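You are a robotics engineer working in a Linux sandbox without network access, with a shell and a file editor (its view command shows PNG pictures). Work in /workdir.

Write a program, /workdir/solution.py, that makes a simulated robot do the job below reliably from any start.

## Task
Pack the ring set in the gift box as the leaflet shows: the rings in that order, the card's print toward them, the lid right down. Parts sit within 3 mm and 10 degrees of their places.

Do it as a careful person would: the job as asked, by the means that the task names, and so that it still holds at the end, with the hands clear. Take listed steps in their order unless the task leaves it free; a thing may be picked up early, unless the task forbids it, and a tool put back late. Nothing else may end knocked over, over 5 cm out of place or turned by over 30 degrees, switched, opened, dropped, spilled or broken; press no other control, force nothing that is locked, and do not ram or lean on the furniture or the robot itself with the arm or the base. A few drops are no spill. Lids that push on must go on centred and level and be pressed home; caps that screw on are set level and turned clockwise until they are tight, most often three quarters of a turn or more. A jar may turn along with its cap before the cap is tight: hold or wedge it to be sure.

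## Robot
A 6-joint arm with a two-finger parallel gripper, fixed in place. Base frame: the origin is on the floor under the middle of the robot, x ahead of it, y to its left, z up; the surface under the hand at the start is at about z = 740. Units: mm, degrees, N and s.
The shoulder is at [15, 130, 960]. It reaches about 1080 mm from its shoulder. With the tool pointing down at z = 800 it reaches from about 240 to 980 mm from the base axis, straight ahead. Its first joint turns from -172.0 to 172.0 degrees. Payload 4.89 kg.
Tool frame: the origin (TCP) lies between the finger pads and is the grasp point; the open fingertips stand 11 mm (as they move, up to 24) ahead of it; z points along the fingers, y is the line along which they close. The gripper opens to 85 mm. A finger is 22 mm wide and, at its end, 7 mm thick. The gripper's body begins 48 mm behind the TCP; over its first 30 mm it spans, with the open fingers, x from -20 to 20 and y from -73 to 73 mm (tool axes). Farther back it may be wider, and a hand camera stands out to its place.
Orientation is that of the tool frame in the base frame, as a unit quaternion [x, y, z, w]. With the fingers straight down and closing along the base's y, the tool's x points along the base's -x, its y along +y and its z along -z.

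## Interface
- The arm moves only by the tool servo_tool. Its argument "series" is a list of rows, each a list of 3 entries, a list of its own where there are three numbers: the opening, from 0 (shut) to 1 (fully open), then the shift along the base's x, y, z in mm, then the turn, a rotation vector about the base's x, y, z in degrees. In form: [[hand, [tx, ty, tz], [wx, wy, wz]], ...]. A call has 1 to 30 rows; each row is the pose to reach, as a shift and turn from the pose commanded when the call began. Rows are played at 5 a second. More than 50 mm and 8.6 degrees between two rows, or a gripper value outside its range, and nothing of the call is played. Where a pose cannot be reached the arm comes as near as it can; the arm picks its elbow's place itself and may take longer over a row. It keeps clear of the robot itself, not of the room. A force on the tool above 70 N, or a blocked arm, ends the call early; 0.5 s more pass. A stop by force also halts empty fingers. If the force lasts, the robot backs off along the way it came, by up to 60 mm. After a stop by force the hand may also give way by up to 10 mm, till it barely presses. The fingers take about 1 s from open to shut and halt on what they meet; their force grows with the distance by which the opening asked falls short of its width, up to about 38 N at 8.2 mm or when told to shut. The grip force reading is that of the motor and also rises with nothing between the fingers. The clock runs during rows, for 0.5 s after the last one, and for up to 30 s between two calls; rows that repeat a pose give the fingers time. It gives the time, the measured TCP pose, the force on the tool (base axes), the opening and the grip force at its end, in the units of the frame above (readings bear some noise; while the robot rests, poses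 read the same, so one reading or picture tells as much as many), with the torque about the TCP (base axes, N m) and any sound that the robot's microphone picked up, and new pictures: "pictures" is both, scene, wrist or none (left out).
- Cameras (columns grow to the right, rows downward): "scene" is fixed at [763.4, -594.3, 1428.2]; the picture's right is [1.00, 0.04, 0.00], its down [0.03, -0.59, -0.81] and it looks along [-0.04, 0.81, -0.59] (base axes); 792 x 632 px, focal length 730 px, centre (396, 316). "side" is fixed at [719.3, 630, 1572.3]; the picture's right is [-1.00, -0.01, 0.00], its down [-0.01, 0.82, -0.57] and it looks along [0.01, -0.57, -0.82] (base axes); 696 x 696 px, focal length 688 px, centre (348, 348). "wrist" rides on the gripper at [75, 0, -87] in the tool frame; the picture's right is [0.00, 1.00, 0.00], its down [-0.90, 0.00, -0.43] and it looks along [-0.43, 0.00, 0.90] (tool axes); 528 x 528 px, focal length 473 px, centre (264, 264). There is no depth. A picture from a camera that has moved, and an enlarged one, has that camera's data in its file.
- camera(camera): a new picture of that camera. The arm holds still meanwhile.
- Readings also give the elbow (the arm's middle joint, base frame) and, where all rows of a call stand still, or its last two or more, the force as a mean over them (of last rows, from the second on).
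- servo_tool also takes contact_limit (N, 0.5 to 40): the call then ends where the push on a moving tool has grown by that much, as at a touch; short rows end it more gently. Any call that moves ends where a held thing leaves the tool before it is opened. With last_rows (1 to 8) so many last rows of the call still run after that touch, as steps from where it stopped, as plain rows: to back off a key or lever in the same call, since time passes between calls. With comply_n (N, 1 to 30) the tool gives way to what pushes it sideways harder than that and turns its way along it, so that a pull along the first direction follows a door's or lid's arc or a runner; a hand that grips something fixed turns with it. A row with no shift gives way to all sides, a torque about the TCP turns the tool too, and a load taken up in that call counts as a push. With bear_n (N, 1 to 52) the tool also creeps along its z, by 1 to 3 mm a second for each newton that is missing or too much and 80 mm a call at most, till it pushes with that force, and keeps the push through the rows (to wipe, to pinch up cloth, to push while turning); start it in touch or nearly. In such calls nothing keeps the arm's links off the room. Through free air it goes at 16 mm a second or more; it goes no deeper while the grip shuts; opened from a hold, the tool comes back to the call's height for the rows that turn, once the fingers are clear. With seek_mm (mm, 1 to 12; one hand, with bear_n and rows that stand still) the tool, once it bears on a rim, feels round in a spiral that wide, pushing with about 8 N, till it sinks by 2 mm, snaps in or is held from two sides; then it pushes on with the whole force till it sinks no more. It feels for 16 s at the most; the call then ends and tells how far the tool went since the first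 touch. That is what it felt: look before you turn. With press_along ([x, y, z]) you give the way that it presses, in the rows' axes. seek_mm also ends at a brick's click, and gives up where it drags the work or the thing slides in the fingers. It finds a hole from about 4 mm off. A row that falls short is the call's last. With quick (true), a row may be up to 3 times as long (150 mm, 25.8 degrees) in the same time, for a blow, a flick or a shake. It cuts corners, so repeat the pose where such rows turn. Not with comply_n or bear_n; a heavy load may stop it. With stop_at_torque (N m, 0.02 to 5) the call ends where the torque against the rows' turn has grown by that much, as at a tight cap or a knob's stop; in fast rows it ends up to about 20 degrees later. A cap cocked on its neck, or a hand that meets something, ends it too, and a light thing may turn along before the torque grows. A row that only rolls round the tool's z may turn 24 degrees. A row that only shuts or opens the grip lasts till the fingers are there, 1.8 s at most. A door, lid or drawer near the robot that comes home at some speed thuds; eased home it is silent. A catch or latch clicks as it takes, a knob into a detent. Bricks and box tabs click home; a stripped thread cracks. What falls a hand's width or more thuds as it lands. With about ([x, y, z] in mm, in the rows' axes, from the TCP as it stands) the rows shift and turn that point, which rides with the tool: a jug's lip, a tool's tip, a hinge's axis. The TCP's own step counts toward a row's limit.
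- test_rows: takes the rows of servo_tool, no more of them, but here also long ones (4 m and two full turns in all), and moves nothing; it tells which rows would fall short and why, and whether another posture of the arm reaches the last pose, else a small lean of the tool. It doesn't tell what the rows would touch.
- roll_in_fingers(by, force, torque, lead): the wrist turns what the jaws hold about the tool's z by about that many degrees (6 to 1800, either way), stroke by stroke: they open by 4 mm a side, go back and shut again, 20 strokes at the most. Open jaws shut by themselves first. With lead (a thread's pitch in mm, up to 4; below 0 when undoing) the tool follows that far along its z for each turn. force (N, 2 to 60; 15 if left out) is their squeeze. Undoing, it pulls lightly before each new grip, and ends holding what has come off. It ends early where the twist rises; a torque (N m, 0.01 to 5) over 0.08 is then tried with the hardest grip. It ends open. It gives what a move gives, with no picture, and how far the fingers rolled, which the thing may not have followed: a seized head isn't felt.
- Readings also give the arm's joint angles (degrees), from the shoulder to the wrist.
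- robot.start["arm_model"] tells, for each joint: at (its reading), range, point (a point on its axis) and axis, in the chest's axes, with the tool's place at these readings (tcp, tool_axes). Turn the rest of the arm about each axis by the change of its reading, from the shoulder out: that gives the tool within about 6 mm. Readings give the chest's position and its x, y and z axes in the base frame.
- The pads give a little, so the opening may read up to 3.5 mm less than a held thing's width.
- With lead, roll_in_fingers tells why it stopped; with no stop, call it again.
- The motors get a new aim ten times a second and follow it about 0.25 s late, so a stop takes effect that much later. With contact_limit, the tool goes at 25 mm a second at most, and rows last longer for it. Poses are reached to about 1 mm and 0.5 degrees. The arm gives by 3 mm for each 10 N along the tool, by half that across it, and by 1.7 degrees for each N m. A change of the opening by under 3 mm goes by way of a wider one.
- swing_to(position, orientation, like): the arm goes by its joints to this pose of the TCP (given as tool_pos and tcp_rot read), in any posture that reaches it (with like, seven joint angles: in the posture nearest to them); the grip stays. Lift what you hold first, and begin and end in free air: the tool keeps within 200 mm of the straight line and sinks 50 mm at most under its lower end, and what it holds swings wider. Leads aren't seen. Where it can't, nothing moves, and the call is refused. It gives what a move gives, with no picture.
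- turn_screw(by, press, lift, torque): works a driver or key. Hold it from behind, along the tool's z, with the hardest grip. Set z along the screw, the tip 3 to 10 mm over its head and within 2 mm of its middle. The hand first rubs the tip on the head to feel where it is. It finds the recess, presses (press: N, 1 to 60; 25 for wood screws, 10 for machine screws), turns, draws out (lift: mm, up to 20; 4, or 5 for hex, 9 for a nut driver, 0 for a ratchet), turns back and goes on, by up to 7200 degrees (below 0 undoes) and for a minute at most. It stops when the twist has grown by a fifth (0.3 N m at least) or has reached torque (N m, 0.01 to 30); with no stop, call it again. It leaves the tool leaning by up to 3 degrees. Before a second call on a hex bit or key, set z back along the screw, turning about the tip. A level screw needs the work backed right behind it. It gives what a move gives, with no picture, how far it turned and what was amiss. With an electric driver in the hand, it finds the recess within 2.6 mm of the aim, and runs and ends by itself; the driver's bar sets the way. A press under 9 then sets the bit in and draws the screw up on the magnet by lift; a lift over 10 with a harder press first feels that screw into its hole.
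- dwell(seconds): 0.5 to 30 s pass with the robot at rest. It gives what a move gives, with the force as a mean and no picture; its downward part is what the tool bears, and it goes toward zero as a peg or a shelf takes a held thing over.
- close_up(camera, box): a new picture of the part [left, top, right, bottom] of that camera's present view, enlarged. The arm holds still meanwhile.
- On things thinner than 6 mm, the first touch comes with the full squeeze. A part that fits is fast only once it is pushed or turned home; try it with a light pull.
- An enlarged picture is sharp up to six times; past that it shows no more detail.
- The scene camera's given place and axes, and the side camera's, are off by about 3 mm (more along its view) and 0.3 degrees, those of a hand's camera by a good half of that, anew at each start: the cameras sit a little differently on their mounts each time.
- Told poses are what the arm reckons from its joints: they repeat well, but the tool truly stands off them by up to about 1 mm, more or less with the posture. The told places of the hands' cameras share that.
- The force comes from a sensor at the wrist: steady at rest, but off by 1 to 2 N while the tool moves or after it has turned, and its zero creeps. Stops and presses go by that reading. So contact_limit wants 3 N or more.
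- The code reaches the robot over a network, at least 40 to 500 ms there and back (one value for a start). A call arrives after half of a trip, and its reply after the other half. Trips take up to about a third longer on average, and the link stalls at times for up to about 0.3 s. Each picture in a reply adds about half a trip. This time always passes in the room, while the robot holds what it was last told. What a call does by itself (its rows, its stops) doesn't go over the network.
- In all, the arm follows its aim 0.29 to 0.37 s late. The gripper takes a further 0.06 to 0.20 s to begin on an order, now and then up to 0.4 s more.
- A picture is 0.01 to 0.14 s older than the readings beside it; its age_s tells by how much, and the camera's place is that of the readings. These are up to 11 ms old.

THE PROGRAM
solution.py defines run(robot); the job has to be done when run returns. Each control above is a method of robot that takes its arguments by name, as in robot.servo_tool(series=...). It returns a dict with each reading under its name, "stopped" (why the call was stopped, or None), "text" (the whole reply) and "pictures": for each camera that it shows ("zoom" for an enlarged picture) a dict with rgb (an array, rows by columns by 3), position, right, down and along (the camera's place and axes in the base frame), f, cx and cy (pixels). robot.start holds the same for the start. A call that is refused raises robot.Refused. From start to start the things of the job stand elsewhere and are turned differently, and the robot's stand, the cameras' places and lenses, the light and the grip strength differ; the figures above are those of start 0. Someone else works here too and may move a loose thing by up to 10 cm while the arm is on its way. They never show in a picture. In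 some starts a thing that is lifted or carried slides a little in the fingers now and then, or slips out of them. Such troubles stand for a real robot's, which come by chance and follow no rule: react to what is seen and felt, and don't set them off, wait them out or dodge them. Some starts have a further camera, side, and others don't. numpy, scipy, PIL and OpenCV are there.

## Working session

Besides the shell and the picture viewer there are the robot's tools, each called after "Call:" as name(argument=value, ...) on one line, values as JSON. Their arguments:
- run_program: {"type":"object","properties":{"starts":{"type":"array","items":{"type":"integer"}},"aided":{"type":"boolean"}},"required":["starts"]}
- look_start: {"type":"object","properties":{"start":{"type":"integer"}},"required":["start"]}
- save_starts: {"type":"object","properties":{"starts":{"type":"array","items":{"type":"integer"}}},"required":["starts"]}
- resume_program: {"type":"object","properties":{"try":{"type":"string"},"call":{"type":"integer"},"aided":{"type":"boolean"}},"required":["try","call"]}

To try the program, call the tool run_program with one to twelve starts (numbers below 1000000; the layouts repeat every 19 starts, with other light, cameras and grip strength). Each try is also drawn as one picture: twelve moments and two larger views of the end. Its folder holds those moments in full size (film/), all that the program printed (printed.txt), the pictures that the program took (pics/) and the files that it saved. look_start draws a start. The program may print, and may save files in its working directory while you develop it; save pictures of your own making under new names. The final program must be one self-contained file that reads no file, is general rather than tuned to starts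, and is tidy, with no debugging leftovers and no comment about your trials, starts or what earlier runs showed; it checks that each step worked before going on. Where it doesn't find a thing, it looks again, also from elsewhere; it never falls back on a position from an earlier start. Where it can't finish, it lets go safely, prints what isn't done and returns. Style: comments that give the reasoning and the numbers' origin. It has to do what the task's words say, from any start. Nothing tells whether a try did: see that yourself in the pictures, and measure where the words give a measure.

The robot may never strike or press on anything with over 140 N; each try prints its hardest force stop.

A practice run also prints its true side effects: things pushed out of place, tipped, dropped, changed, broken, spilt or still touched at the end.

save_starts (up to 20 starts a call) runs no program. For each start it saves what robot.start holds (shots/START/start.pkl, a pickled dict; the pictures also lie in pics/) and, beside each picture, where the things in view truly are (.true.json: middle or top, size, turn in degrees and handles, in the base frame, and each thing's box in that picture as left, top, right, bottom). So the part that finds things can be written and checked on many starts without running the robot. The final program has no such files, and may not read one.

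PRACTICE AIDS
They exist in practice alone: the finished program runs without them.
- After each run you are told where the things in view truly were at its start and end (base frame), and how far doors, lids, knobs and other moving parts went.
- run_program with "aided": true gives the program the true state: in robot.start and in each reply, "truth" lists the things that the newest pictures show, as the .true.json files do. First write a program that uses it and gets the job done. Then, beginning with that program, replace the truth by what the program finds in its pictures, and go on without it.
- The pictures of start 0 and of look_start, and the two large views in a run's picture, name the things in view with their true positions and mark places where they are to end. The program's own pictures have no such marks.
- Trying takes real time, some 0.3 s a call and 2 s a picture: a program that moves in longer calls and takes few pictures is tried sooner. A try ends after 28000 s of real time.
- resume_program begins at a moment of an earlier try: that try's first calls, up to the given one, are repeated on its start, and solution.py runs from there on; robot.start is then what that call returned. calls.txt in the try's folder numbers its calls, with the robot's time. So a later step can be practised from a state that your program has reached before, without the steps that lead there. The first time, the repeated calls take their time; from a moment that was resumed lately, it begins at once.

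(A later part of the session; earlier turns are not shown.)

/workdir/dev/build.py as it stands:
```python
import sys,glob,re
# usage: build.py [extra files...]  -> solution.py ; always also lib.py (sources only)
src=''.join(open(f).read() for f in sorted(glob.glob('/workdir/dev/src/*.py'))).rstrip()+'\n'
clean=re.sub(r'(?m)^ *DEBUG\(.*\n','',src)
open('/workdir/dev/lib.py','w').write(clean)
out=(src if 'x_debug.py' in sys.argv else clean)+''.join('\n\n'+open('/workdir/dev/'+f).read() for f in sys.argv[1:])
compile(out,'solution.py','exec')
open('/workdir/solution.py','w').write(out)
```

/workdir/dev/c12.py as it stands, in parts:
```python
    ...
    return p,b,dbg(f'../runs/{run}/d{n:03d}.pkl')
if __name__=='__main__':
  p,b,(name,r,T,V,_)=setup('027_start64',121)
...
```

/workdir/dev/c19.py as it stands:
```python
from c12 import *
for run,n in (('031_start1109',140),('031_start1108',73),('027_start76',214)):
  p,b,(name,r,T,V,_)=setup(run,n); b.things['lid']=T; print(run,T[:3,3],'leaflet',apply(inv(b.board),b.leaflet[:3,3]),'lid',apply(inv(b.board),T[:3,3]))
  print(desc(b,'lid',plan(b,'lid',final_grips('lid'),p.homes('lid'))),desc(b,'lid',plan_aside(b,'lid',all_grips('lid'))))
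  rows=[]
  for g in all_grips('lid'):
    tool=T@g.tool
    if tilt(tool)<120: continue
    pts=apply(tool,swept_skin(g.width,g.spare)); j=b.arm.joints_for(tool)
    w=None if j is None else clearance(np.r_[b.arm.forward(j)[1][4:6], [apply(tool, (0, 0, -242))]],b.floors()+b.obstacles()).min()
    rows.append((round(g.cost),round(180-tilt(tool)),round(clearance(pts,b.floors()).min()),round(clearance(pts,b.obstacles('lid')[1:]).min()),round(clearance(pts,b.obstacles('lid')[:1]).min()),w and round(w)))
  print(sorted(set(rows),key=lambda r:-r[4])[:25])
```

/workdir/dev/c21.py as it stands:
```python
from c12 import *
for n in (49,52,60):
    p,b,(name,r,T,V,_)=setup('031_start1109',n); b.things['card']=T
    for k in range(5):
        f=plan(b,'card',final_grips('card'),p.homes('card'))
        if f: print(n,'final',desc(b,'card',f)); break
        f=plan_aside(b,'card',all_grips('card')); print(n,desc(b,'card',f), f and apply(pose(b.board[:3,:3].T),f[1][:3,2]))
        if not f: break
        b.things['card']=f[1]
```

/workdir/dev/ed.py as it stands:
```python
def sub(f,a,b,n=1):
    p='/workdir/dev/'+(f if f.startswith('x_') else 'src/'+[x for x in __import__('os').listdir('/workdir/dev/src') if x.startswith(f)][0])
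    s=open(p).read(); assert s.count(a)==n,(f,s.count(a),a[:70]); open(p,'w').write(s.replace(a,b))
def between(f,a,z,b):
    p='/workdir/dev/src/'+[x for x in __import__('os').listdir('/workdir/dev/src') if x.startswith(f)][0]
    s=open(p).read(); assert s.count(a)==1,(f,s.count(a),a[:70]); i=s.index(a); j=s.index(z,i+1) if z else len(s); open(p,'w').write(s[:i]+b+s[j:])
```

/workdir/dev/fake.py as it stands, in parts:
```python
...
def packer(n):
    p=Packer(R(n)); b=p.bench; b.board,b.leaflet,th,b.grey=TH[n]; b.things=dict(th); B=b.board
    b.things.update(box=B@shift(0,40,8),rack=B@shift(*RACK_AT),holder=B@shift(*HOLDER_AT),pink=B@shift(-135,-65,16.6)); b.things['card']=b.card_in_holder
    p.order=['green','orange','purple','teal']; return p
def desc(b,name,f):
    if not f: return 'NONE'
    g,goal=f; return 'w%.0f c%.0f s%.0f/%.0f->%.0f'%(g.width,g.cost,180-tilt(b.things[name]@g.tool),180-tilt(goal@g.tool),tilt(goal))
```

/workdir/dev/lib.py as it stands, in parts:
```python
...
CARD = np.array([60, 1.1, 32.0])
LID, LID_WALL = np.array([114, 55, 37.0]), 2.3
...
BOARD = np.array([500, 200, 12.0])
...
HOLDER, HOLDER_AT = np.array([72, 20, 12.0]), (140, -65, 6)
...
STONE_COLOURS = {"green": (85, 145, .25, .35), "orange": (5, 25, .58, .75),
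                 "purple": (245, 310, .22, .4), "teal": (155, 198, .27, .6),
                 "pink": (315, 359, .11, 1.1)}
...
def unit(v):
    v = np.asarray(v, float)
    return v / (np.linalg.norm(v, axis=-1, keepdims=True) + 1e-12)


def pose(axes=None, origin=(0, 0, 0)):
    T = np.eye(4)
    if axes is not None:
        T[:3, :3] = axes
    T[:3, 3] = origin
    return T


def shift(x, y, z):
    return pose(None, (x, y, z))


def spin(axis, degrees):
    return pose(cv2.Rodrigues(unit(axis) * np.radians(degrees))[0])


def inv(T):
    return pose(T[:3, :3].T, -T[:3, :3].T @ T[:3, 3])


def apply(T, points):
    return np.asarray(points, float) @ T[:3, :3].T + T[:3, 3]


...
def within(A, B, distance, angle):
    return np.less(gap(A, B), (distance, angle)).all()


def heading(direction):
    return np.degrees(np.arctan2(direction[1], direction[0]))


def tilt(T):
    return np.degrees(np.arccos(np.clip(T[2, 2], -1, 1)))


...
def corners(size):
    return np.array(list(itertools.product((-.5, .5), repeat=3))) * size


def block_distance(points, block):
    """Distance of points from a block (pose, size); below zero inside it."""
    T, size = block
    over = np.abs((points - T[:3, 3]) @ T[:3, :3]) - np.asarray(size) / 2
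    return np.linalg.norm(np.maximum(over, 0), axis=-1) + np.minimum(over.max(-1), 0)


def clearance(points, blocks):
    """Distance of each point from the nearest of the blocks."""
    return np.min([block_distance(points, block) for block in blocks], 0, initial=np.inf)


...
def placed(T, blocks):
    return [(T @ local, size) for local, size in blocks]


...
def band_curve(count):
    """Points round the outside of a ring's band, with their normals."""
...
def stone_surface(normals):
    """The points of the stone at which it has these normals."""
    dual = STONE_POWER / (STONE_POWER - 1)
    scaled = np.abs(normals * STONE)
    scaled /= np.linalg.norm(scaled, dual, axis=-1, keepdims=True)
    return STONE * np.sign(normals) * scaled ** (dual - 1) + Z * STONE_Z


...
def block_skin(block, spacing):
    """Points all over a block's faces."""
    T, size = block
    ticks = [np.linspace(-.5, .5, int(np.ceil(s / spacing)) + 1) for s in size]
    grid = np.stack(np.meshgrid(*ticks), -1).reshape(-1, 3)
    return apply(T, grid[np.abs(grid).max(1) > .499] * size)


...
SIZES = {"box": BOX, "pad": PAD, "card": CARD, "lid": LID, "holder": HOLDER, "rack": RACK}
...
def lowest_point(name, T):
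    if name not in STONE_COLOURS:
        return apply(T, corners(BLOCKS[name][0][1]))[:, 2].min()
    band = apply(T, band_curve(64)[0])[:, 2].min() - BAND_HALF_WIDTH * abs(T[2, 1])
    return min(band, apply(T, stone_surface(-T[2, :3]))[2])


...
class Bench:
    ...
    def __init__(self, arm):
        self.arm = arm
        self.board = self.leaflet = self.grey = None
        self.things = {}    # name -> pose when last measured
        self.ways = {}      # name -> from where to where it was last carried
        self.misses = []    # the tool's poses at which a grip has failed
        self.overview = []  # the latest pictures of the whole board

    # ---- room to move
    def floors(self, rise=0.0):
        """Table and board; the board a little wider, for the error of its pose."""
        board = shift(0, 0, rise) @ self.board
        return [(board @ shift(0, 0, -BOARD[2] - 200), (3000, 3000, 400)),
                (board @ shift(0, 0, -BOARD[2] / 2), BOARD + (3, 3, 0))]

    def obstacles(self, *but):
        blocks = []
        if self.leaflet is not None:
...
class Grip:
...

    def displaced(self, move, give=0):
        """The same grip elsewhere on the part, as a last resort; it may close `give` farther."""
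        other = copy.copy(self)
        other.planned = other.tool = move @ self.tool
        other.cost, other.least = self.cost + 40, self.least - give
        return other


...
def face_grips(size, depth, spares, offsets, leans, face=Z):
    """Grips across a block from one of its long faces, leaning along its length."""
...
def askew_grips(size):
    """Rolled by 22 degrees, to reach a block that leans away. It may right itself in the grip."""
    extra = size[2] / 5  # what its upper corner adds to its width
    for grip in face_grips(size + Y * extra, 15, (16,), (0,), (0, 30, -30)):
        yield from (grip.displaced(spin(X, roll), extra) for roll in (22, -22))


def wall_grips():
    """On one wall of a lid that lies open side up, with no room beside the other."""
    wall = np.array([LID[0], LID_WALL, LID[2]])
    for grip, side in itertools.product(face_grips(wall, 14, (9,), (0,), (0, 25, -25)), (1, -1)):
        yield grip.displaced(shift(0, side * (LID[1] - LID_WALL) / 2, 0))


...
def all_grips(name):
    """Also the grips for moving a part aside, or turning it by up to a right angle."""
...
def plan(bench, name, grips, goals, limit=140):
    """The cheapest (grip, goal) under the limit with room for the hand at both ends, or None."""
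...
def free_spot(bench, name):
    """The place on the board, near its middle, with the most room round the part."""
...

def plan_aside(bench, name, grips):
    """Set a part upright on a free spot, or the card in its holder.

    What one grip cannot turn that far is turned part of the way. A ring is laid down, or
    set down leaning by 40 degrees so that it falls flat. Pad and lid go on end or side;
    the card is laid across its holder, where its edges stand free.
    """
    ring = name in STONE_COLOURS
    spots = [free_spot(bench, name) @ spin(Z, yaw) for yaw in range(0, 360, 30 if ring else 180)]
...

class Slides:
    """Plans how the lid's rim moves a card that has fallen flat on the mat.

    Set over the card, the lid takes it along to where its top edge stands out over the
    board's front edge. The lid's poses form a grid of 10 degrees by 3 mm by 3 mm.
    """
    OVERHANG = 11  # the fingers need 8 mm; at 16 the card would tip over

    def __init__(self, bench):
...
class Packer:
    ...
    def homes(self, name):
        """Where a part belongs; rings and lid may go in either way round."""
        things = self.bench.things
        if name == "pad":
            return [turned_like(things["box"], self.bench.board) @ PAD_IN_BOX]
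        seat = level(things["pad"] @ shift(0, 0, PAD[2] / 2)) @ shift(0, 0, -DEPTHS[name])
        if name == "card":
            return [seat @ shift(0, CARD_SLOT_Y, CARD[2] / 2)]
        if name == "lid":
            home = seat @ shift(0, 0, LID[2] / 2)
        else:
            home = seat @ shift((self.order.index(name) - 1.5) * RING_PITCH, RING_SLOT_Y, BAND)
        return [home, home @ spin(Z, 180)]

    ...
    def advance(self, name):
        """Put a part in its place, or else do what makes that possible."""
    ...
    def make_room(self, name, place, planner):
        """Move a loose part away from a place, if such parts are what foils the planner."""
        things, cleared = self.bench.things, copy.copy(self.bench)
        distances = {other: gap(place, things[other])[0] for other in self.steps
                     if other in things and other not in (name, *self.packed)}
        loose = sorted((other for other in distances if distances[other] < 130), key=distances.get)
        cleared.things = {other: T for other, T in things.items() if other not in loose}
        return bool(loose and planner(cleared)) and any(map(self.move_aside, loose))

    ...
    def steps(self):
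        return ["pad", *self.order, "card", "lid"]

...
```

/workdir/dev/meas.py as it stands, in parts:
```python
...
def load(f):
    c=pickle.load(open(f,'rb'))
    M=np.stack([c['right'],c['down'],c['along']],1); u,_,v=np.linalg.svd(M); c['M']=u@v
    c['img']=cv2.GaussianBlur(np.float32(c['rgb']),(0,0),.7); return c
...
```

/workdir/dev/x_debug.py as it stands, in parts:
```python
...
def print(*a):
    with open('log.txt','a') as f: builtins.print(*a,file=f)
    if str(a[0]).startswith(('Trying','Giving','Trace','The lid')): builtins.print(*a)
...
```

Call:
run_program(starts=[124,125,126,127,128,129,130,131,132,133,134,135])

```text
start 124: the program ran to its end; ended at 744 s after 371 calls; force stops 0; side effects: none; picture: runs/044_start124/film.png
truly, at the start (base frame, mm): ring pad middle [708.0, 228.0, 763.0], turned -52.0 degrees; green stone ring middle [660.0, 22.0, 766.0], turned -77.0 degrees; orange stone ring middle [673.0, 107.0, 766.0], turned 68.0 degrees; purple stone ring middle [756.0, -12.0, 766.0], turned 77.0 degrees; teal stone ring middle [641.0, 144.0, 766.0], turned 117.0 degrees; care card middle [856.0, -134.0, 771.0], turned -45.0 degrees; clear lid middle [1037.0, -71.0, 768.0], turned 157.0 degrees
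truly, at the end (base frame, mm): ring pad middle [831.0, 39.0, 767.0], turned -45.0 degrees; green stone ring middle [800.0, 60.0, 781.0], turned -45.0 degrees; orange stone ring middle [817.0, 43.0, 781.0], turned 135.0 degrees; purple stone ring middle [836.0, 24.0, 781.0], turned 134.0 degrees; teal stone ring middle [854.0, 6.0, 781.0], turned 134.0 degrees; care card middle [843.0, 50.0, 783.0], turned -45.0 degrees; clear lid middle [831.0, 38.0, 786.0], turned 135.0 degrees; blue gift box middle [832.0, 39.0, 760.0], turned -45.0 degrees; ring packing board middle [803.0, 11.0, 754.0], turned -45.0 degrees; pink stone ring middle [662.0, 61.0, 772.0], turned -45.0 degrees; ring set leaflet middle [1049.0, 192.0, 873.0], turned -42.0 degrees
Trying again: the pad is no longer where it was.
The lid is in its place.

start 125: the program ran to its end; ended at 836 s after 431 calls; force stops 0; side effects: none; picture: runs/044_start125/film.png
truly, at the start (base frame, mm): ring pad middle [650.0, 269.0, 763.0], turned 77.0 degrees; green stone ring middle [556.0, 53.0, 754.0], turned -9.0 degrees; orange stone ring middle [547.0, 238.0, 744.0], turned -63.0 degrees; purple stone ring middle [618.0, 58.0, 766.0], turned 175.0 degrees; teal stone ring middle [569.0, 108.0, 766.0], turned 148.0 degrees; care card middle [821.0, -98.0, 771.0], turned -45.0 degrees; clear lid middle [918.0, 10.0, 770.0], turned 140.0 degrees; pink stone ring middle [626.0, 96.0, 772.0], turned -45.0 degrees; ring packing board middle [768.0, 47.0, 754.0], turned -45.0 degrees; blue gift box middle [796.0, 75.0, 760.0], turned -45.0 degrees
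truly, at the end (base frame, mm): ring pad middle [795.0, 74.0, 767.0], turned -45.0 degrees; green stone ring middle [763.0, 96.0, 781.0], turned -45.0 degrees; orange stone ring middle [782.0, 78.0, 781.0], turned -45.0 degrees; purple stone ring middle [800.0, 60.0, 781.0], turned 134.0 degrees; teal stone ring middle [818.0, 42.0, 781.0], turned 135.0 degrees; care card middle [807.0, 84.0, 783.0], turned -45.0 degrees; clear lid middle [795.0, 74.0, 786.0], turned 135.0 degrees; blue gift box middle [796.0, 74.0, 760.0], turned -45.0 degrees; ring packing board middle [768.0, 47.0, 754.0], turned -45.0 degrees; pink stone ring middle [627.0, 96.0, 772.0], turned -45.0 degrees; ring set leaflet middle [980.0, 287.0, 873.0], turned -46.0 degrees
Trying again: stopped in row 14: the held thing left the tool.
The lid is in its place.

start 126: the program ran to its end; ended at 903 s after 430 calls; force stops 0; side effects: none; picture: runs/044_start126/film.png
truly, at the start (base frame, mm): ring pad middle [586.0, 265.0, 763.0], turned 78.0 degrees; green stone ring middle [641.0, 130.0, 766.0], turned -12.0 degrees; orange stone ring middle [437.0, 170.0, 754.0], turned 164.0 degrees; purple stone ring middle [510.0, -23.0, 744.0], turned -77.0 degrees; teal stone ring middle [510.0, 49.0, 744.0], turned -174.0 degrees; care card middle [750.0, -98.0, 771.0], turned -45.0 degrees; clear lid middle [903.0, 12.0, 767.0], turned -11.0 degrees; pink stone ring middle [556.0, 96.0, 772.0], turned -45.0 degrees; ring packing board middle [697.0, 47.0, 754.0], turned -45.0 degrees; blue gift box middle [725.0, 75.0, 760.0], turned -45.0 degrees
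truly, at the end (base frame, mm): ring pad middle [727.0, 75.0, 767.0], turned -45.0 degrees; green stone ring middle [695.0, 98.0, 781.0], turned -45.0 degrees; orange stone ring middle [713.0, 80.0, 781.0], turned 134.0 degrees; purple stone ring middle [730.0, 62.0, 781.0], turned -44.0 degrees; teal stone ring middle [749.0, 43.0, 781.0], turned 135.0 degrees; care card middle [738.0, 87.0, 783.0], turned -45.0 degrees; clear lid middle [726.0, 75.0, 786.0], turned -45.0 degrees; blue gift box middle [726.0, 75.0, 760.0], turned -45.0 degrees; ring packing board middle [697.0, 47.0, 754.0], turned -45.0 degrees; pink stone ring middle [556.0, 96.0, 772.0], turned -45.0 degrees; ring set leaflet middle [901.0, 284.0, 873.0], turned -46.0 degrees
The lid is in its place.

start 127: the program ran to its end; ended at 843 s after 453 calls; force stops 0; side effects: none; picture: runs/044_start127/film.png
truly, at the start (base frame, mm): ring pad middle [672.0, 303.0, 761.0], turned 83.0 degrees; green stone ring middle [654.0, 49.0, 766.0], turned -172.0 degrees; orange stone ring middle [537.0, 141.0, 766.0], turned -172.0 degrees; purple stone ring middle [541.0, 42.0, 754.0], turned 58.0 degrees; teal stone ring middle [571.0, 209.0, 766.0], turned -169.0 degrees; care card middle [786.0, -63.0, 771.0], turned -45.0 degrees; clear lid middle [904.0, -5.0, 770.0], turned -50.0 degrees
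truly, at the end (base frame, mm): ring pad middle [762.0, 110.0, 767.0], turned -45.0 degrees; green stone ring middle [730.0, 132.0, 781.0], turned 136.0 degrees; orange stone ring middle [748.0, 114.0, 781.0], turned 135.0 degrees; purple stone ring middle [766.0, 96.0, 781.0], turned 135.0 degrees; teal stone ring middle [785.0, 78.0, 781.0], turned 135.0 degrees; care card middle [774.0, 121.0, 783.0], turned -44.0 degrees; clear lid middle [762.0, 110.0, 786.0], turned -44.0 degrees; blue gift box middle [761.0, 110.0, 760.0], turned -45.0 degrees; ring packing board middle [733.0, 82.0, 754.0], turned -45.0 degrees; pink stone ring middle [591.0, 132.0, 772.0], turned -45.0 degrees; ring set leaflet middle [954.0, 294.0, 873.0], turned -45.0 degrees
Trying again: the pad is no longer where it was.
Trying again: stopped in row 14: the held thing left the tool.
The lid is in its place.

start 128: the program ran to its end; ended at 766 s after 404 calls; force stops 0; side effects: none; picture: runs/044_start128/film.png
truly, at the start (base frame, mm): ring pad middle [665.0, 208.0, 763.0], turned -171.0 degrees; green stone ring middle [610.0, -70.0, 754.0], turned 81.0 degrees; orange stone ring middle [532.0, 38.0, 744.0], turned 121.0 degrees; purple stone ring middle [657.0, -161.0, 744.0], turned 150.0 degrees; teal stone ring middle [673.0, 102.0, 766.0], turned -172.0 degrees; care card middle [821.0, -169.0, 771.0], turned -45.0 degrees; clear lid middle [983.0, -159.0, 769.0], turned -152.0 degrees; pink stone ring middle [626.0, 25.0, 772.0], turned -45.0 degrees
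truly, at the end (base frame, mm): ring pad middle [797.0, 3.0, 767.0], turned -45.0 degrees; green stone ring middle [765.0, 25.0, 781.0], turned 135.0 degrees; orange stone ring middle [783.0, 7.0, 781.0], turned 135.0 degrees; purple stone ring middle [802.0, -11.0, 781.0], turned 135.0 degrees; teal stone ring middle [820.0, -29.0, 781.0], turned 134.0 degrees; care card middle [808.0, 15.0, 783.0], turned -45.0 degrees; clear lid middle [797.0, 3.0, 786.0], turned -45.0 degrees; blue gift box middle [797.0, 4.0, 760.0], turned -45.0 degrees; ring packing board middle [768.0, -24.0, 754.0], turned -45.0 degrees; pink stone ring middle [627.0, 25.0, 772.0], turned -45.0 degrees; ring set leaflet middle [983.0, 168.0, 873.0], turned -42.0 degrees
The lid is in its place.

start 129: the program ran to its end; ended at 711 s after 380 calls; force stops 0; side effects: none; picture: runs/044_start129/film.png
truly, at the start (base frame, mm): ring pad middle [626.0, 249.0, 763.0], turned 153.0 degrees; green stone ring middle [596.0, 87.0, 766.0], turned -87.0 degrees; orange stone ring middle [449.0, 204.0, 754.0], turned 179.0 degrees; purple stone ring middle [553.0, -18.0, 744.0], turned -180.0 degrees; teal stone ring middle [486.0, 128.0, 766.0], turned -9.0 degrees; care card middle [750.0, -98.0, 771.0], turned -45.0 degrees; clear lid middle [807.0, -29.0, 770.0], turned 80.0 degrees; pink stone ring middle [556.0, 96.0, 772.0], turned -45.0 degrees
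truly, at the end (base frame, mm): ring pad middle [726.0, 75.0, 767.0], turned -45.0 degrees; green stone ring middle [694.0, 97.0, 781.0], turned -45.0 degrees; orange stone ring middle [712.0, 79.0, 781.0], turned 134.0 degrees; purple stone ring middle [730.0, 61.0, 781.0], turned 135.0 degrees; teal stone ring middle [748.0, 43.0, 781.0], turned -46.0 degrees; care card middle [737.0, 87.0, 783.0], turned -45.0 degrees; clear lid middle [726.0, 75.0, 786.0], turned 135.0 degrees; blue gift box middle [726.0, 75.0, 760.0], turned -45.0 degrees; ring packing board middle [697.0, 47.0, 754.0], turned -45.0 degrees; pink stone ring middle [556.0, 96.0, 772.0], turned -45.0 degrees; ring set leaflet middle [890.0, 221.0, 873.0], turned -43.0 degrees
The lid is in its place.

start 130: the program ran to its end; ended at 910 s after 407 calls; force stops 0; side effects: none; picture: runs/044_start130/film.png
truly, at the start (base frame, mm): ring pad middle [499.0, 249.0, 758.0], turned 15.0 degrees; green stone ring middle [633.0, 40.0, 754.0], turned 165.0 degrees; orange stone ring middle [534.0, 189.0, 744.0], turned 122.0 degrees; purple stone ring middle [704.0, 77.0, 766.0], turned 149.0 degrees; teal stone ring middle [568.0, 141.0, 744.0], turned -62.0 degrees; care card middle [821.0, -28.0, 771.0], turned -45.0 degrees; clear lid middle [863.0, 40.0, 770.0], turned -148.0 degrees; pink stone ring middle [626.0, 167.0, 772.0], turned -45.0 degrees; ring packing board middle [768.0, 117.0, 754.0], turned -45.0 degrees; blue gift box middle [796.0, 146.0, 760.0], turned -45.0 degrees
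truly, at the end (base frame, mm): ring pad middle [795.0, 145.0, 767.0], turned -45.0 degrees; green stone ring middle [763.0, 167.0, 781.0], turned 135.0 degrees; orange stone ring middle [782.0, 149.0, 781.0], turned -45.0 degrees; purple stone ring middle [799.0, 131.0, 781.0], turned 135.0 degrees; teal stone ring middle [817.0, 113.0, 781.0], turned -45.0 degrees; care card middle [807.0, 156.0, 783.0], turned -45.0 degrees; clear lid middle [795.0, 145.0, 786.0], turned 135.0 degrees; blue gift box middle [795.0, 145.0, 760.0], turned -45.0 degrees; ring packing board middle [768.0, 117.0, 754.0], turned -45.0 degrees; pink stone ring middle [627.0, 167.0, 772.0], turned -45.0 degrees; ring set leaflet middle [958.0, 330.0, 873.0], turned -31.0 degrees
The lid is in its place.

start 131: the program ran to its end; ended at 1034 s after 478 calls; force stops 0; side effects: none; picture: runs/044_start131/film.png
truly, at the start (base frame, mm): ring pad middle [623.0, 271.0, 763.0], turned -132.0 degrees; green stone ring middle [642.0, 140.0, 766.0], turned 49.0 degrees; orange stone ring middle [447.0, 111.0, 744.0], turned 79.0 degrees; purple stone ring middle [546.0, 48.0, 744.0], turned 24.0 degrees; teal stone ring middle [509.0, 256.0, 744.0], turned 117.0 degrees; care card middle [786.0, -63.0, 771.0], turned -45.0 degrees; clear lid middle [863.0, 33.0, 770.0], turned -108.0 degrees
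truly, at the end (base frame, mm): ring pad middle [762.0, 110.0, 767.0], turned -45.0 degrees; green stone ring middle [730.0, 133.0, 781.0], turned 135.0 degrees; orange stone ring middle [748.0, 114.0, 781.0], turned 135.0 degrees; purple stone ring middle [766.0, 96.0, 781.0], turned -45.0 degrees; teal stone ring middle [784.0, 78.0, 781.0], turned 135.0 degrees; care card middle [773.0, 122.0, 783.0], turned -45.0 degrees; clear lid middle [762.0, 110.0, 786.0], turned -45.0 degrees; blue gift box middle [761.0, 110.0, 760.0], turned -45.0 degrees; ring packing board middle [733.0, 82.0, 754.0], turned -45.0 degrees; pink stone ring middle [591.0, 132.0, 772.0], turned -45.0 degrees; ring set leaflet middle [906.0, 256.0, 873.0], turned -46.0 degrees
The lid is in its place.

start 132: the program ran to its end; ended at 775 s after 366 calls; force stops 0; side effects: none; picture: runs/044_start132/film.png
truly, at the start (base frame, mm): ring pad middle [576.0, 166.0, 759.0], turned -114.0 degrees; green stone ring middle [684.0, -71.0, 766.0], turned 104.0 degrees; orange stone ring middle [520.0, 74.0, 766.0], turned 127.0 degrees; purple stone ring middle [615.0, -123.0, 754.0], turned -6.0 degrees; teal stone ring middle [559.0, 59.0, 766.0], turned 139.0 degrees; care card middle [786.0, -204.0, 771.0], turned -45.0 degrees; clear lid middle [965.0, -156.0, 769.0], turned -157.0 degrees; pink stone ring middle [591.0, -10.0, 772.0], turned -45.0 degrees; ring packing board middle [733.0, -59.0, 754.0], turned -45.0 degrees; blue gift box middle [761.0, -31.0, 760.0], turned -45.0 degrees
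truly, at the end (base frame, mm): ring pad middle [761.0, -31.0, 767.0], turned -45.0 degrees; green stone ring middle [729.0, -9.0, 781.0], turned 134.0 degrees; orange stone ring middle [748.0, -27.0, 781.0], turned 134.0 degrees; purple stone ring middle [765.0, -45.0, 781.0], turned -45.0 degrees; teal stone ring middle [783.0, -63.0, 781.0], turned 135.0 degrees; care card middle [773.0, -19.0, 783.0], turned -45.0 degrees; clear lid middle [761.0, -31.0, 786.0], turned 135.0 degrees; blue gift box middle [761.0, -31.0, 760.0], turned -45.0 degrees; ring packing board middle [733.0, -59.0, 754.0], turned -45.0 degrees; pink stone ring middle [591.0, -10.0, 772.0], turned -45.0 degrees; ring set leaflet middle [946.0, 169.0, 873.0], turned -36.0 degrees
Trying again: the card is not in the fingers.
The lid is in its place.

start 133: the program ran to its end; ended at 1017 s after 492 calls; force stops 0; side effects: none; picture: runs/044_start133/film.png
truly, at the start (base frame, mm): ring pad middle [663.0, 325.0, 763.0], turned -81.0 degrees; green stone ring middle [673.0, 59.0, 753.0], turned -134.0 degrees; orange stone ring middle [587.0, 220.0, 750.0], turned -40.0 degrees; purple stone ring middle [720.0, 178.0, 766.0], turned -86.0 degrees; teal stone ring middle [610.0, 149.0, 744.0], turned -40.0 degrees; care card middle [856.0, 8.0, 771.0], turned -45.0 degrees; clear lid middle [1015.0, -16.0, 768.0], turned 11.0 degrees
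truly, at the end (base frame, mm): ring pad middle [832.0, 182.0, 767.0], turned -45.0 degrees; green stone ring middle [800.0, 204.0, 781.0], turned 135.0 degrees; orange stone ring middle [818.0, 186.0, 781.0], turned -45.0 degrees; purple stone ring middle [836.0, 168.0, 781.0], turned -45.0 degrees; teal stone ring middle [854.0, 150.0, 781.0], turned -46.0 degrees; care card middle [844.0, 193.0, 783.0], turned -45.0 degrees; clear lid middle [832.0, 182.0, 786.0], turned 135.0 degrees; blue gift box middle [832.0, 181.0, 760.0], turned -45.0 degrees; ring packing board middle [803.0, 153.0, 754.0], turned -45.0 degrees; pink stone ring middle [662.0, 202.0, 772.0], turned -45.0 degrees; ring set leaflet middle [988.0, 403.0, 873.0], turned -45.0 degrees
The lid is in its place.

start 134: the program ran to its end; ended at 945 s after 437 calls; force stops 0; side effects: none; picture: runs/044_start134/film.png
truly, at the start (base frame, mm): ring pad middle [660.0, 0.0, 760.0], turned -40.0 degrees; green stone ring middle [586.0, 29.0, 744.0], turned -166.0 degrees; orange stone ring middle [550.0, 140.0, 766.0], turned 122.0 degrees; purple stone ring middle [592.0, 68.0, 754.0], turned -98.0 degrees; teal stone ring middle [546.0, 273.0, 744.0], turned 65.0 degrees; care card middle [786.0, -63.0, 771.0], turned -45.0 degrees; clear lid middle [913.0, 57.0, 769.0], turned -89.0 degrees; pink stone ring middle [591.0, 132.0, 772.0], turned -45.0 degrees; ring packing board middle [733.0, 82.0, 754.0], turned -45.0 degrees
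truly, at the end (base frame, mm): ring pad middle [761.0, 111.0, 767.0], turned -45.0 degrees; green stone ring middle [729.0, 133.0, 781.0], turned -46.0 degrees; orange stone ring middle [747.0, 115.0, 781.0], turned 134.0 degrees; purple stone ring middle [765.0, 96.0, 781.0], turned -45.0 degrees; teal stone ring middle [783.0, 79.0, 781.0], turned -46.0 degrees; care card middle [772.0, 122.0, 783.0], turned -45.0 degrees; clear lid middle [761.0, 110.0, 786.0], turned -45.0 degrees; blue gift box middle [761.0, 110.0, 760.0], turned -45.0 degrees; ring packing board middle [733.0, 82.0, 754.0], turned -45.0 degrees; pink stone ring middle [591.0, 132.0, 772.0], turned -45.0 degrees; ring set leaflet middle [934.0, 324.0, 873.0], turned -36.0 degrees
The lid is in its place.

start 135: the program ran to its end; ended at 1014 s after 545 calls; force stops 0; side effects: none; picture: runs/044_start135/film.png
truly, at the start (base frame, mm): ring pad middle [765.0, 256.0, 763.0], turned 145.0 degrees; green stone ring middle [690.0, 30.0, 744.0], turned 62.0 degrees; orange stone ring middle [656.0, 116.0, 744.0], turned 81.0 degrees; purple stone ring middle [700.0, 5.0, 744.0], turned -25.0 degrees; teal stone ring middle [677.0, 59.0, 754.0], turned -99.0 degrees; care card middle [927.0, -63.0, 771.0], turned -45.0 degrees; clear lid middle [1037.0, -31.0, 770.0], turned 59.0 degrees; pink stone ring middle [733.0, 132.0, 772.0], turned -45.0 degrees; ring packing board middle [874.0, 82.0, 754.0], turned -45.0 degrees
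truly, at the end (base frame, mm): ring pad middle [903.0, 111.0, 767.0], turned -45.0 degrees; green stone ring middle [871.0, 133.0, 781.0], turned -45.0 degrees; orange stone ring middle [889.0, 115.0, 781.0], turned 134.0 degrees; purple stone ring middle [906.0, 97.0, 781.0], turned -45.0 degrees; teal stone ring middle [925.0, 80.0, 781.0], turned -46.0 degrees; care card middle [914.0, 122.0, 783.0], turned -45.0 degrees; clear lid middle [903.0, 111.0, 786.0], turned -45.0 degrees; blue gift box middle [903.0, 110.0, 760.0], turned -45.0 degrees; ring packing board middle [874.0, 82.0, 754.0], turned -45.0 degrees; pink stone ring middle [733.0, 132.0, 772.0], turned -45.0 degrees; ring set leaflet middle [1081.0, 238.0, 873.0], turned -44.0 degrees
Trying again: the orange ring is not in the fingers.
Trying again: stopped in row 11: the held thing left the tool.
The lid is in its place.
```

```bash
cd /workdir/dev; cat p2.py p3.py | head -90; nproc; python3 - <<'E'
from fake import *
np.set_printoptions(precision=0,suppress=True,linewidth=200)
for n in range(19):
    B,L,th,g=TH[n]
    print(n,B[:2,3],*['%s %s t%.0f'%(k[:2],apply(inv(B),T[:3,3]),tilt(T)) for k,T in th.items()])
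E
```

```text
from fake import *
rng=np.random.default_rng(int(sys.argv[1])); pts=np.r_[band_curve(40)[0]+Y*1.8,band_curve(40)[0]-Y*1.8,stone_surface(unit(rng.normal(size=(60,3))))]
for it in range(int(sys.argv[2])):
    n=rng.integers(19); p=packer(n); b=p.bench; b.things['pad']=p.homes('pad')[0]
    for c in ('green','orange','teal'): b.things[c]=p.homes(c)[0]
    kind=rng.choice(['lie','lie','side','112','down'])
    R0={'lie':spin(X,81),'side':spin(Y,90),'112':spin(Y,112),'down':spin(X,173)}[kind]
    while 1:
        x,y=rng.uniform(-280,100),rng.uniform(-140,80); z=0 if abs(x)<250 and abs(y)<100 else -12
        T=b.board@shift(x,y,z-lowest_point('purple',R0))@spin(Z,rng.uniform(0,360))@R0
        room=b.room(apply(T,pts),b.obstacles('purple')+[(b.board@shift(0,0,-6),BOARD)]*(z<0))
        if 0<room<(6 if kind=='lie' else 20): break
    b.things['purple']=T; name='purple'; s=''; t0=time.time()
    for k in range(4):
        f=plan(b,name,final_grips(name),p.homes(name))
        if f: s+=' FINAL '; break
        f=plan_aside(b,name,all_grips(name)); s+=' aside '+desc(b,name,f)
        if not f or tilt(f[1])>1 : break
        b.things[name]=f[1]
    print(n,kind,'%.0f %.0f room %.0f'%(x,y,room),'%.0fs'%(time.time()-t0),s,flush=True)
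from fake import *
import lib
for n in (3,9,13,0):
    p=packer(n); b=p.bench; b.things['pad']=p.homes('pad')[0]
    for c in p.order: b.things[c]=p.homes(c)[0]
    p.packed=['pad']+p.order; H=p.homes('card')[0]
    for tag,T in (('edge',b.board@shift(9,90.5,.55)@spin(X,90)),('onpad',H@shift(0,6,-4.4)@spin(X,-90)),('lean',H@shift(0,-11,4.5)@spin(X,48)),('rings',H@shift(0,-20,15.6)@spin(X,90)),('wall',b.board@shift(20,3,12.3)@spin(X,-40)),('flat',b.board@shift(70,-20,.55)@spin(X,90))):
        out=[]; t0=time.time()
        for k in range(4):
            b.things['card']=T; f=plan(b,'card',final_grips('card'),p.homes('card'))
            if f: out.append('HOME '+desc(b,'card',f)); break
            f=plan_aside(b,'card',all_grips('card')); out.append(desc(b,'card',f))
            if not f: break
            T=f[1]
        print(n,tag,'%.0fs'%(time.time()-t0),' | '.join(out))
2
0 [803. 153.] gr [ -25. -158.    5.] t173 or [-199. -108.   -4.] t49 pu [-76. -42.  11.] t0 te [-133. -143.   -9.] t81 pa [-220.   23.   11.] t0 li [270.  30.  16.] t10
1 [733.  82.] gr [ -63. -143.   -8.] t80 or [-170.  -88.   11.] t0 pu [ -89. -110.   -1.] t4 te [-264.    4.   -8.] t81 pa [   7. -109.    9.] t21 li [145. 110.  17.] t10
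2 [874.  82.] gr [ -90. -166.   -9.] t81 or [-175. -128.   -9.] t81 pu [ -66. -180.   -9.] t81 te [-123. -155.   -2.] t1 pa [-199.   46.   10.] t0 li [196.  35.  18.] t1
3 [768. -24.] gr [-118.  -95.   11.] t0 or [-232.  -94.   11.] t1 pu [ -19. -122.   -1.] t0 te [-153.  -98.   10.] t0 pa [-197.   99.   11.] t0 li [119.  69.  19.] t0
4 [733.  82.] gr [-85.  22.  11.] t0 or [-193.  -21.   11.] t0 pu [-91. -44.  11.] t0 te [-268.    9.   -2.] t0 pa [-295. -106.    5.] t7 li [166.  40.  19.] t0
5 [768. 117.] gr [-97. -15.  10.] t1 or [-189.  -19.   10.] t0 pu [ -26. -119.   -2.] t0 te [-162. -168.   -8.] t81 pa [-166.  130.    5.] t11 li [218. 110.  17.] t11
6 [803.  82.] gr [-176.  -21.    9.] t0 or [-256.  -44.   -4.] t51 pu [-101.  -29.   10.] t1 te [-196. -127.  -10.] t81 pa [  2. -90.  10.] t0 li [122. 114.  15.] t10
7 [803.  11.] gr [-147. -131.   -3.] t1 or [-303.  -90.   -9.] t81 pu [-106. -141.   -9.] t81 te [-261. -137.   -3.] t0 pa [ 23. -34.  10.] t0 li [128.  73.  18.] t1
8 [697.  47.] gr [-120. -196.   -9.] t79 or [-235. -159.   -9.] t81 pu [-110.  -26.   10.] t0 te [-242.  -76.   10.] t0 pa [-194.   36.   11.] t1 li [133.  59.  19.] t0
9 [662.  82.] gr [ -88. -162.   -2.] t0 or [-243. -127.   -9.] t82 pu [-89. -95.  10.] t0 te [-181.  -14.   10.] t0 pa [-116.  104.   10.] t12 li [220.  44.  19.] t0
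10 [803.  11.] gr [-109.  -93.   11.] t0 or [-160.  -23.   10.] t0 pu [-17. -49.  10.] t1 te [-208.  -20.   11.] t0 pa [-221.   87.   11.] t1 li [223. 108.  16.] t11
11 [768.  47.] gr [-154. -146.   -1.] t1 or [-292.  -24.   -8.] t81 pu [-114.  -99.   10.] t0 te [-184.  -98.   11.] t0 pa [-240.   73.   11.] t0 li [132.  79.  19.] t0
12 [697.  47.] gr [-100.   19.   10.] t1 or [-272.  -97.   -2.] t0 pu [ -86. -184.   -9.] t82 te [-138. -129.   -9.] t81 pa [-234.   76.   10.] t0 li [169. 122.  15.] t9
13 [733.  82.] gr [-33. -79.  10.] t0 or [-181.  -96.   10.] t1 pu [-108. -164.   -2.] t0 te [-205.  -24.   10.] t0 pa [-200.  113.    8.] t10 li [182.  60.  18.] t0
14 [768. -24.] gr [ -80. -144.   -1.] t1 or [-210. -120.   -9.] t81 pu [  19. -178.   -8.] t81 te [-156.   22.   10.] t0 pa [-237.   91.   11.] t0 li [247.  56.  17.] t13
15 [697.  47.] gr [-99. -42.  11.] t0 or [-286.  -63.   -2.] t0 pu [ -57. -145.   -9.] t81 te [-206.  -91.   10.] t0 pa [-192.   94.   11.] t1 li [132.  25.  19.] t0
16 [768. 117.] gr [ -42. -149.   -2.] t0 or [-216. -111.   -9.] t81 pu [-18. -73.  10.] t0 te [-160. -127.   -9.] t82 pa [-284.  -96.    6.] t9 li [121.  13.  18.] t0
17 [733.  82.] gr [-105.  -23.   11.] t0 or [-225. -183.   -8.] t81 pu [-104. -157.   -9.] t81 te [-279.  -32.   -9.] t81 pa [-210.   56.   11.] t1 li [127.  58.  19.] t0
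18 [733. -59.] gr [-26. -42.  11.] t2 or [-246.  -56.   11.] t0 pu [ -39. -128.   -2.] t0 te [-206.  -39.   10.] t1 pa [-270.   49.    6.] t12 li [232.  96.  17.] t10
```

```bash
cd /workdir/dev; cat > p4.py <<'E'
from fake import *
import lib
np.set_printoptions(precision=0,suppress=True,linewidth=200)
seed=int(sys.argv[1]); rng=np.random.default_rng(seed)
rp=np.r_[band_curve(40)[0]+Y*1.8,band_curve(40)[0]-Y*1.8,stone_surface(unit(rng.normal(size=(60,3))))]
BB=(shift(0,0,-6),BOARD)
def settle(size,x,y,yaw):
    T=shift(x,y,size[2]/2)@spin(Z,yaw); sk=block_skin((pose(),size),4)
    if abs(x)<250 and abs(y)<100: return T
    if block_distance(apply(shift(0,0,-12)@T,sk),BB).min()>0: return shift(0,0,-12)@T
    e=np.array([np.clip(x,-250,250),np.clip(y,-100,100),0]); ax=np.cross(Z,[x,y,0]-e)
    for a in np.arange(0,40,.5):
        U=shift(*e)@spin(ax,a)@shift(*-e)@T
        if apply(U,corners(size))[:,2].min()<-11.8: return U
def layout():
    n=rng.integers(19); p=packer(n); b=p.bench; B=b.board
    for k in p.order+['pad','lid']: del b.things[k]
    for k in ['lid','pad']+p.order:
        while 1:
            yaw=rng.uniform(0,360)
            if k in SIZES:
                x,y=(rng.uniform(115,275),rng.uniform(10,130)) if k=='lid' else (rng.uniform(-300,30),rng.uniform(-115,135))
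                T=B@settle(SIZES[k],x,y,yaw); P=apply(T,block_skin((pose(),SIZES[k]),5)); ex=[]
            else:
                x,y=rng.uniform(-305,20),rng.uniform(-200,25); on=abs(x)<250 and abs(y)<100
                R0=spin(X,81) if rng.random()<(.1 if on else .55) else pose()
                T=B@shift(x,y,-12*(not on)-lowest_point(k,R0))@spin(Z,yaw)@R0; P=apply(T,rp); ex=[] if on else placed(B,[BB])
            if clearance(P,b.obstacles()).min()>5 and clearance(P,ex).min()>0 and np.hypot(*T[:2,3])<1045: break
        b.things[k]=T
    return n,p
def sim(p):
    b=p.bench; log=[]
    def pick(name,g): p.held,p.grip=name,g; p.src=b.things[name]
    def put(goal,*a): log.append(p.held[:2]+':'+desc(b,p.held,(p.grip,goal))); b.things[p.held]=goal; p.held=None
    p.pick,p.insert,p.set_down=pick,put,put; p.touch_lid=lambda *a:1
    for name in p.steps:
        for k in range(6):
            if any(within(b.things[name],h,.5,1) for h in p.homes(name)): break
            try: p.advance(name)
            except Trouble: return name,log
        else: return name,log
        p.packed.append(name)
    return None,log
if __name__=='__main__':
  for it in range(int(sys.argv[2])):
    n,p=layout(); th=dict(p.bench.things); t0=time.time(); bad,log=sim(p); b=p.bench
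    if bad:
        T=b.things[bad]; pickle.dump((n,dict(b.things),p.packed,bad),open(f'/tmp/bad_{seed}_{it}.pkl','wb'))
        print('BAD',seed,it,n,bad,T[:3,3],'r%.0f'%np.hypot(*T[:2,3]),apply(inv(b.board),T[:3,3]),'yaw %.0f tilt %.0f'%(heading(T[:3,0]),tilt(T)),log[-3:],flush=True)
    else: print('ok',len(log),'%.0fs'%(time.time()-t0),[l for l in log if int(l.split(' c')[1].split()[0])>=40],flush=True)
E
python3 build.py x_debug.py; (OMP_NUM_THREADS=1 timeout 560 python3 p4.py 1 400 > /tmp/p4_1.txt 2>&1 &  OMP_NUM_THREADS=1 timeout 560 python3 p4.py 2 400 > /tmp/p4_2.txt 2>&1; wait); cat /tmp/p4_?.txt | grep -c ^ok; grep -hv '^ok.*\[\]' /tmp/p4_?.txt | cut -c1-200 | sort | head -60
```

```text
335
BAD 1 72 16 pad [839. 229. 757.] r869 [-29. 129.   5.] yaw 140 tilt 12 []
BAD 2 143 5 lid [1044.    7.  758.] r1044 [273. 118.   6.] yaw 79 tilt 0 ['pu:w11 c8 s0/0->0', 'te:w11 c0 s0/0->0', 'ca:w1 c0 s0/0->0']
BAD 2 146 2 purple [846.  25. 765.] r846 [ 20. -60.  13.] yaw -0 tilt 121 ['pu:w21 c18 s11/51->121', 'pu:w21 c18 s21/19->81', 'pu:w21 c18 s11/51->121']
ok 10 12s ['li:w62 c61 s30/37->0']
ok 10 3s ['li:w62 c40 s2/22->0']
ok 10 5s ['li:w62 c40 s20/22->0']
ok 10 6s ['li:w62 c40 s22/22->0']
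ok 10 7s ['li:w62 c40 s12/22->0']
ok 10 7s ['li:w62 c40 s13/22->0']
ok 10 7s ['li:w62 c40 s14/22->0']
ok 10 7s ['li:w62 c40 s14/22->0']
ok 10 7s ['li:w62 c40 s22/22->0']
ok 11 7s ['li:w62 c40 s14/22->0']
ok 11 7s ['li:w62 c40 s16/22->0']
ok 11 7s ['li:w62 c40 s22/22->0']
ok 11 8s ['li:w62 c40 s22/22->0']
ok 12 5s ['li:w2 c40 s14/0->0']
ok 12 8s ['li:w62 c40 s22/22->0']
ok 7 3s ['li:w55 c47 s32/32->0']
ok 8 3s ['li:w55 c47 s29/32->0']
ok 8 3s ['li:w55 c47 s32/32->0']
ok 8 4s ['li:w2 c40 s7/0->0']
ok 8 4s ['li:w55 c47 s32/32->0']
ok 8 4s ['li:w62 c40 s11/22->0']
ok 8 4s ['li:w62 c40 s18/22->0']
ok 8 4s ['pa:w52 c61 s28/60->90']
ok 8 5s ['li:w2 c40 s0/0->0']
ok 8 5s ['li:w62 c40 s15/22->0']
ok 8 5s ['li:w62 c40 s20/22->0']
ok 9 3s ['or:w11 c44 s45/45->0']
ok 9 4s ['li:w62 c40 s21/22->0']
ok 9 5s ['li:w62 c40 s15/22->0']
ok 9 5s ['li:w62 c40 s19/22->0']
ok 9 6s ['li:w62 c40 s16/22->0']
ok 9 6s ['li:w62 c40 s22/22->0']
ok 9 6s ['li:w62 c40 s9/22->0']
```

```bash
cd /workdir/dev; cp -r src src_v5; cp lib.py lib_old.py; cat > e_tmp.py <<'E'
from ed import *
between('60','def plan_aside(bench, name, grips):','class Slides:','''def resting_poses(bench, name):
    """Groups of poses to set a part down in: first upright on a free spot, or in its holder.

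    The others are for what one grip cannot turn that far. A ring is laid down, or set
    down leaning by 40 degrees so that it falls flat. Pad and lid go on end or side; the
    card is laid across its holder, where its edges stand free.
    """
    ring = name in STONE_COLOURS
    spots = [free_spot(bench, name) @ spin(Z, yaw) for yaw in range(0, 360, 30 if ring else 180)]
    if ring:
        lies = pose(bench.things[name][:3, :3])
        toppling = [spin(np.cross(lies[:3, 1], Z), roll) @ lies for roll in (40, -40)]
        choices = [(spots, [pose()]), (spots, [spin(X, 81), spin(X, -81)]), (spots, toppling)]
    elif name == "card":
        slots = [bench.card_in_holder @ shift(0, 0, -CARD[2] / 2) @ spin(Z, a) for a in (0, 180)]
        tops = [bench.things["holder"] @ shift(0, 0, HOLDER[2] / 2) @ spin(Z, a) for a in (90, -90)]
        choices = [(slots, [pose()]), (tops, [spin(X, 90), spin(X, -90)]), (slots, [spin(X, 180)])]
    else:
        choices = [(spots, [pose()]), (spots, [spin(Y, 90), spin(Y, -90)]),
                   (spots, [spin(X, roll) for roll in (90, -90, 180)])]
    return [[place @ shift(0, 0, -lowest_point(name, turn)) @ turn
             for place in places for turn in turns] for places, turns in choices]


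def plan_aside(bench, name, grips):
    """A plan that sets a part upright, else one after which that is possible, else any."""
    upright, *others = resting_poses(bench, name)
    for limit in (90, 140):  # costs above 90 mean a hand that leans by over 50 degrees
        found, detour = plan(bench, name, grips, upright, limit), None
        if found and not any(within(goal, bench.things[name], 8, 20) for goal in upright):
            return found
        for goals in others:
            is_new = not any(within(goal, bench.things[name], 8, 20) for goal in goals)
            while found := goals and plan(bench, name, grips, goals, limit):
                later = bench.supposing({**bench.things, name: found[1]})
                if plan(later, name, all_grips(name), upright, limit):
                    return found
                detour = detour or is_new and found
                goals = [goal for goal in goals if not within(goal, found[1], 20, 40)]
        if detour:
            return detour
    return None


''')
sub('50','''    # ---- room to move
''','''    def supposing(self, things):
        """The same bench with other things on it, to plan ahead."""
        other = copy.copy(self)
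        other.things = things
        return other

    # ---- room to move
''')
sub('60','''        things, cleared = self.bench.things, copy.copy(self.bench)
''','''        things = self.bench.things
''')
sub('60','''        cleared.things = {other: T for other, T in things.items() if other not in loose}
''','''        cleared = self.bench.supposing({key: T for key, T in things.items() if key not in loose})
''')
sub('60','''    def displaced(self, move, give=0):
        """The same grip elsewhere on the part, as a last resort; it may close `give` farther."""''','''    def displaced(self, move, cost, give=0):
        """The same grip elsewhere on the part, at a further cost; it may close `give` farther."""''')
sub('60','self.cost + 40, self.least - give','self.cost + cost, self.least - give')
sub('60','''    """Rolled by 22 degrees, to reach a block that leans away. It may right itself in the grip."""
    extra = size[2] / 5  # what its upper corner adds to its width
    for grip in face_grips(size + Y * extra, 15, (16,), (0,), (0, 30, -30)):
        yield from (grip.displaced(spin(X, roll), extra) for roll in (22, -22))
''','''    """Rolled by 22 degrees, to reach a block that leans away. It may right itself in the grip."""
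    extra = size[2] / 5  # what its upper corner adds to its width
    for grip in face_grips(size + Y * extra, 15, (16,), (0, 20, -20), (0, 15, -15, 30, -30)):
        yield from (grip.displaced(spin(X, roll), 40, extra) for roll in (22, -22))
''')
sub('60','''shift(0, side * (LID[1] - LID_WALL) / 2, 0))''','''shift(0, side * (LID[1] - LID_WALL) / 2, 0), 90)''')
E
python3 e_tmp.py; python3 build.py x_debug.py; python3 c19.py | grep -E "^w|NONE"; python3 c21.py
cat > p5.py <<'E'
from p4 import *
import glob
for f in sorted(glob.glob('/tmp/bad_*.pkl')):
    n,th,packed,bad=pickle.load(open(f,'rb')); p=packer(n); p.bench.things=th; t0=time.time(); print(f,sim(p),'%.0fs'%(time.time()-t0))
E
python3 p5.py 0
```

```text
NONE w2 c90 s1/0->0
NONE w62 c40 s9/22->0
NONE w62 c40 s14/22->0
49 w60 c38 s16/23->90 [-1.  0.  0.]
49 final w60 c28 s45/45->0
52 w60 c20 s1/0->90 [-1.  0.  0.]
52 final w60 c28 s45/45->0
60 w60 c24 s46/45->90 [1. 0. 0.]
60 final w60 c35 s23/67->0
/tmp/bad_1_72.pkl ('pad', []) 2s
/tmp/bad_2_143.pkl (None, ['li:w62 c70 s26/26->0', 'li:w55 c0 s0/0->0']) 8s
/tmp/bad_2_146.pkl (None, ['pu:w21 c18 s21/19->81', 'pu:w21 c21 s41/40->0', 'pu:w11 c0 s0/0->0', 'te:w11 c0 s0/0->0', 'ca:w1 c0 s0/0->0', 'li:w62 c40 s22/22->0', 'li:w55 c0 s0/0->0']) 12s
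```

```bash
cd /workdir/dev; cat > p6.py <<'E'
import sys
if sys.argv[3]=='old':
    import lib_old; sys.modules['lib']=lib_old
from p4 import *
def flat(T):
    s=np.sign(T[2,1]); z=unit(T[:3,2]*[1,1,0]); R=spin(Z,heading(z)+90*s)@spin(X,81*s); return shift(T[0,3],T[1,3],752-lowest_point('teal',R))@R
for it in range(int(sys.argv[2])):
    n=rng.integers(19); p=packer(n); b=p.bench; B=b.board; name=rng.choice(['pad','lid','purple','purple'])
    for k in p.steps[:p.steps.index(name)]: b.things[k]=p.homes(k)[0]; p.packed.append(k)
    del b.things[name]
    kind=rng.choice(['lie','lie','side','112','down'] if name=='purple' else ['side','down'])
    while 1:
        yaw=rng.uniform(0,360)
        if name=='purple':
            R0={'lie':spin(X,81),'side':spin(Y,90),'112':spin(Y,112),'down':spin(X,173)}[kind]
            x,y=rng.uniform(-280,100),rng.uniform(-160,100); on=abs(x)<250 and abs(y)<100
            T=B@shift(x,y,-12*(not on)-lowest_point(name,R0))@spin(Z,yaw)@R0; room=clearance(apply(T,rp),b.obstacles()+([] if on else placed(B,[BB]))).min()
            if 0<room<25: break
        else:
            x,y=rng.uniform(-60,260)*(1 if name=='lid' else -1),rng.uniform(-60,135); S=SIZES[name]
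            T=B@(settle(S[[0,2,1]],x,y,yaw)@spin(X,90) if kind=='side' else settle(S,x,y,yaw)@spin(X,180))
            room=clearance(apply(T,block_skin((pose(),S),5)),b.obstacles()).min()
            if room>0 and np.hypot(*T[:2,3])<1030: break
    b.things[name]=T; log=[]; t0=time.time(); res='LOOP'
    def pick(nm,g): p.held,p.grip=nm,g
    def put(goal,*a):
        log.append(p.held[:2]+':'+desc(b,p.held,(p.grip,goal))); b.things[p.held]=flat(goal) if p.held in STONE_COLOURS and tilt(goal)>1 else goal; p.held=None
    p.pick,p.insert,p.set_down=pick,put,put; p.touch_lid=lambda *a:1
    for k in range(8):
        if any(within(b.things[name],h,.5,1) for h in p.homes(name)): res='ok'; break
        try: p.advance(name)
        except Trouble: res='NOHOLD'; break
    print(res,name,kind,it,n,'%.0f %.0f r%.0f room %.0f'%(x,y,np.hypot(*T[:2,3]),room),'%.0fs'%(time.time()-t0),len(log),log[:5],flush=True)
E
(for v in old new; do OMP_NUM_THREADS=1 timeout 570 python3 p6.py 5 130 $v > /tmp/p6_$v.txt 2>&1 & done; wait); for v in old new; do echo == $v; cut -d' ' -f1-2 /tmp/p6_$v.txt | sort | uniq -c; grep -v ^ok /tmp/p6_$v.txt | cut -c1-190; grep -oE ' [0-9]+s ' /tmp/p6_$v.txt | sort -n | tail -4 | xargs; done
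```

```text
== old
      3  
      1 NOHOLD pad
      1 Traceback (most
      1 ValueError: matmul:
     14 ok lid
     17 ok pad
     23 ok purple
NOHOLD pad down 13 15 -92 112 r739 room 10 0s 0 []
Traceback (most recent call last):
  File "/workdir/dev/p6.py", line 21, in <module>
    T=B@(settle(S[[0,2,1]],x,y,yaw)@spin(X,90) if kind=='side' else settle(S,x,y,yaw)@spin(X,180))
         ~~~~~~~~~~~~~~~~~~~~~~~~~~^~~~~~~~~~~
ValueError: matmul: Input operand 0 does not have enough dimensions (has 0, gufunc core with signature (n?,k),(k,m?)->(n?,m?) requires 1)
5s 5s 8s 12s
== new
      3  
      1 NOHOLD pad
      1 Traceback (most
      1 ValueError: matmul:
     14 ok lid
     17 ok pad
     23 ok purple
NOHOLD pad down 13 15 -92 112 r739 room 10 0s 0 []
Traceback (most recent call last):
  File "/workdir/dev/p6.py", line 21, in <module>
    T=B@(settle(S[[0,2,1]],x,y,yaw)@spin(X,90) if kind=='side' else settle(S,x,y,yaw)@spin(X,180))
         ~~~~~~~~~~~~~~~~~~~~~~~~~~^~~~~~~~~~~
ValueError: matmul: Input operand 0 does not have enough dimensions (has 0, gufunc core with signature (n?,k),(k,m?)->(n?,m?) requires 1)
22s 27s 30s 39s
```

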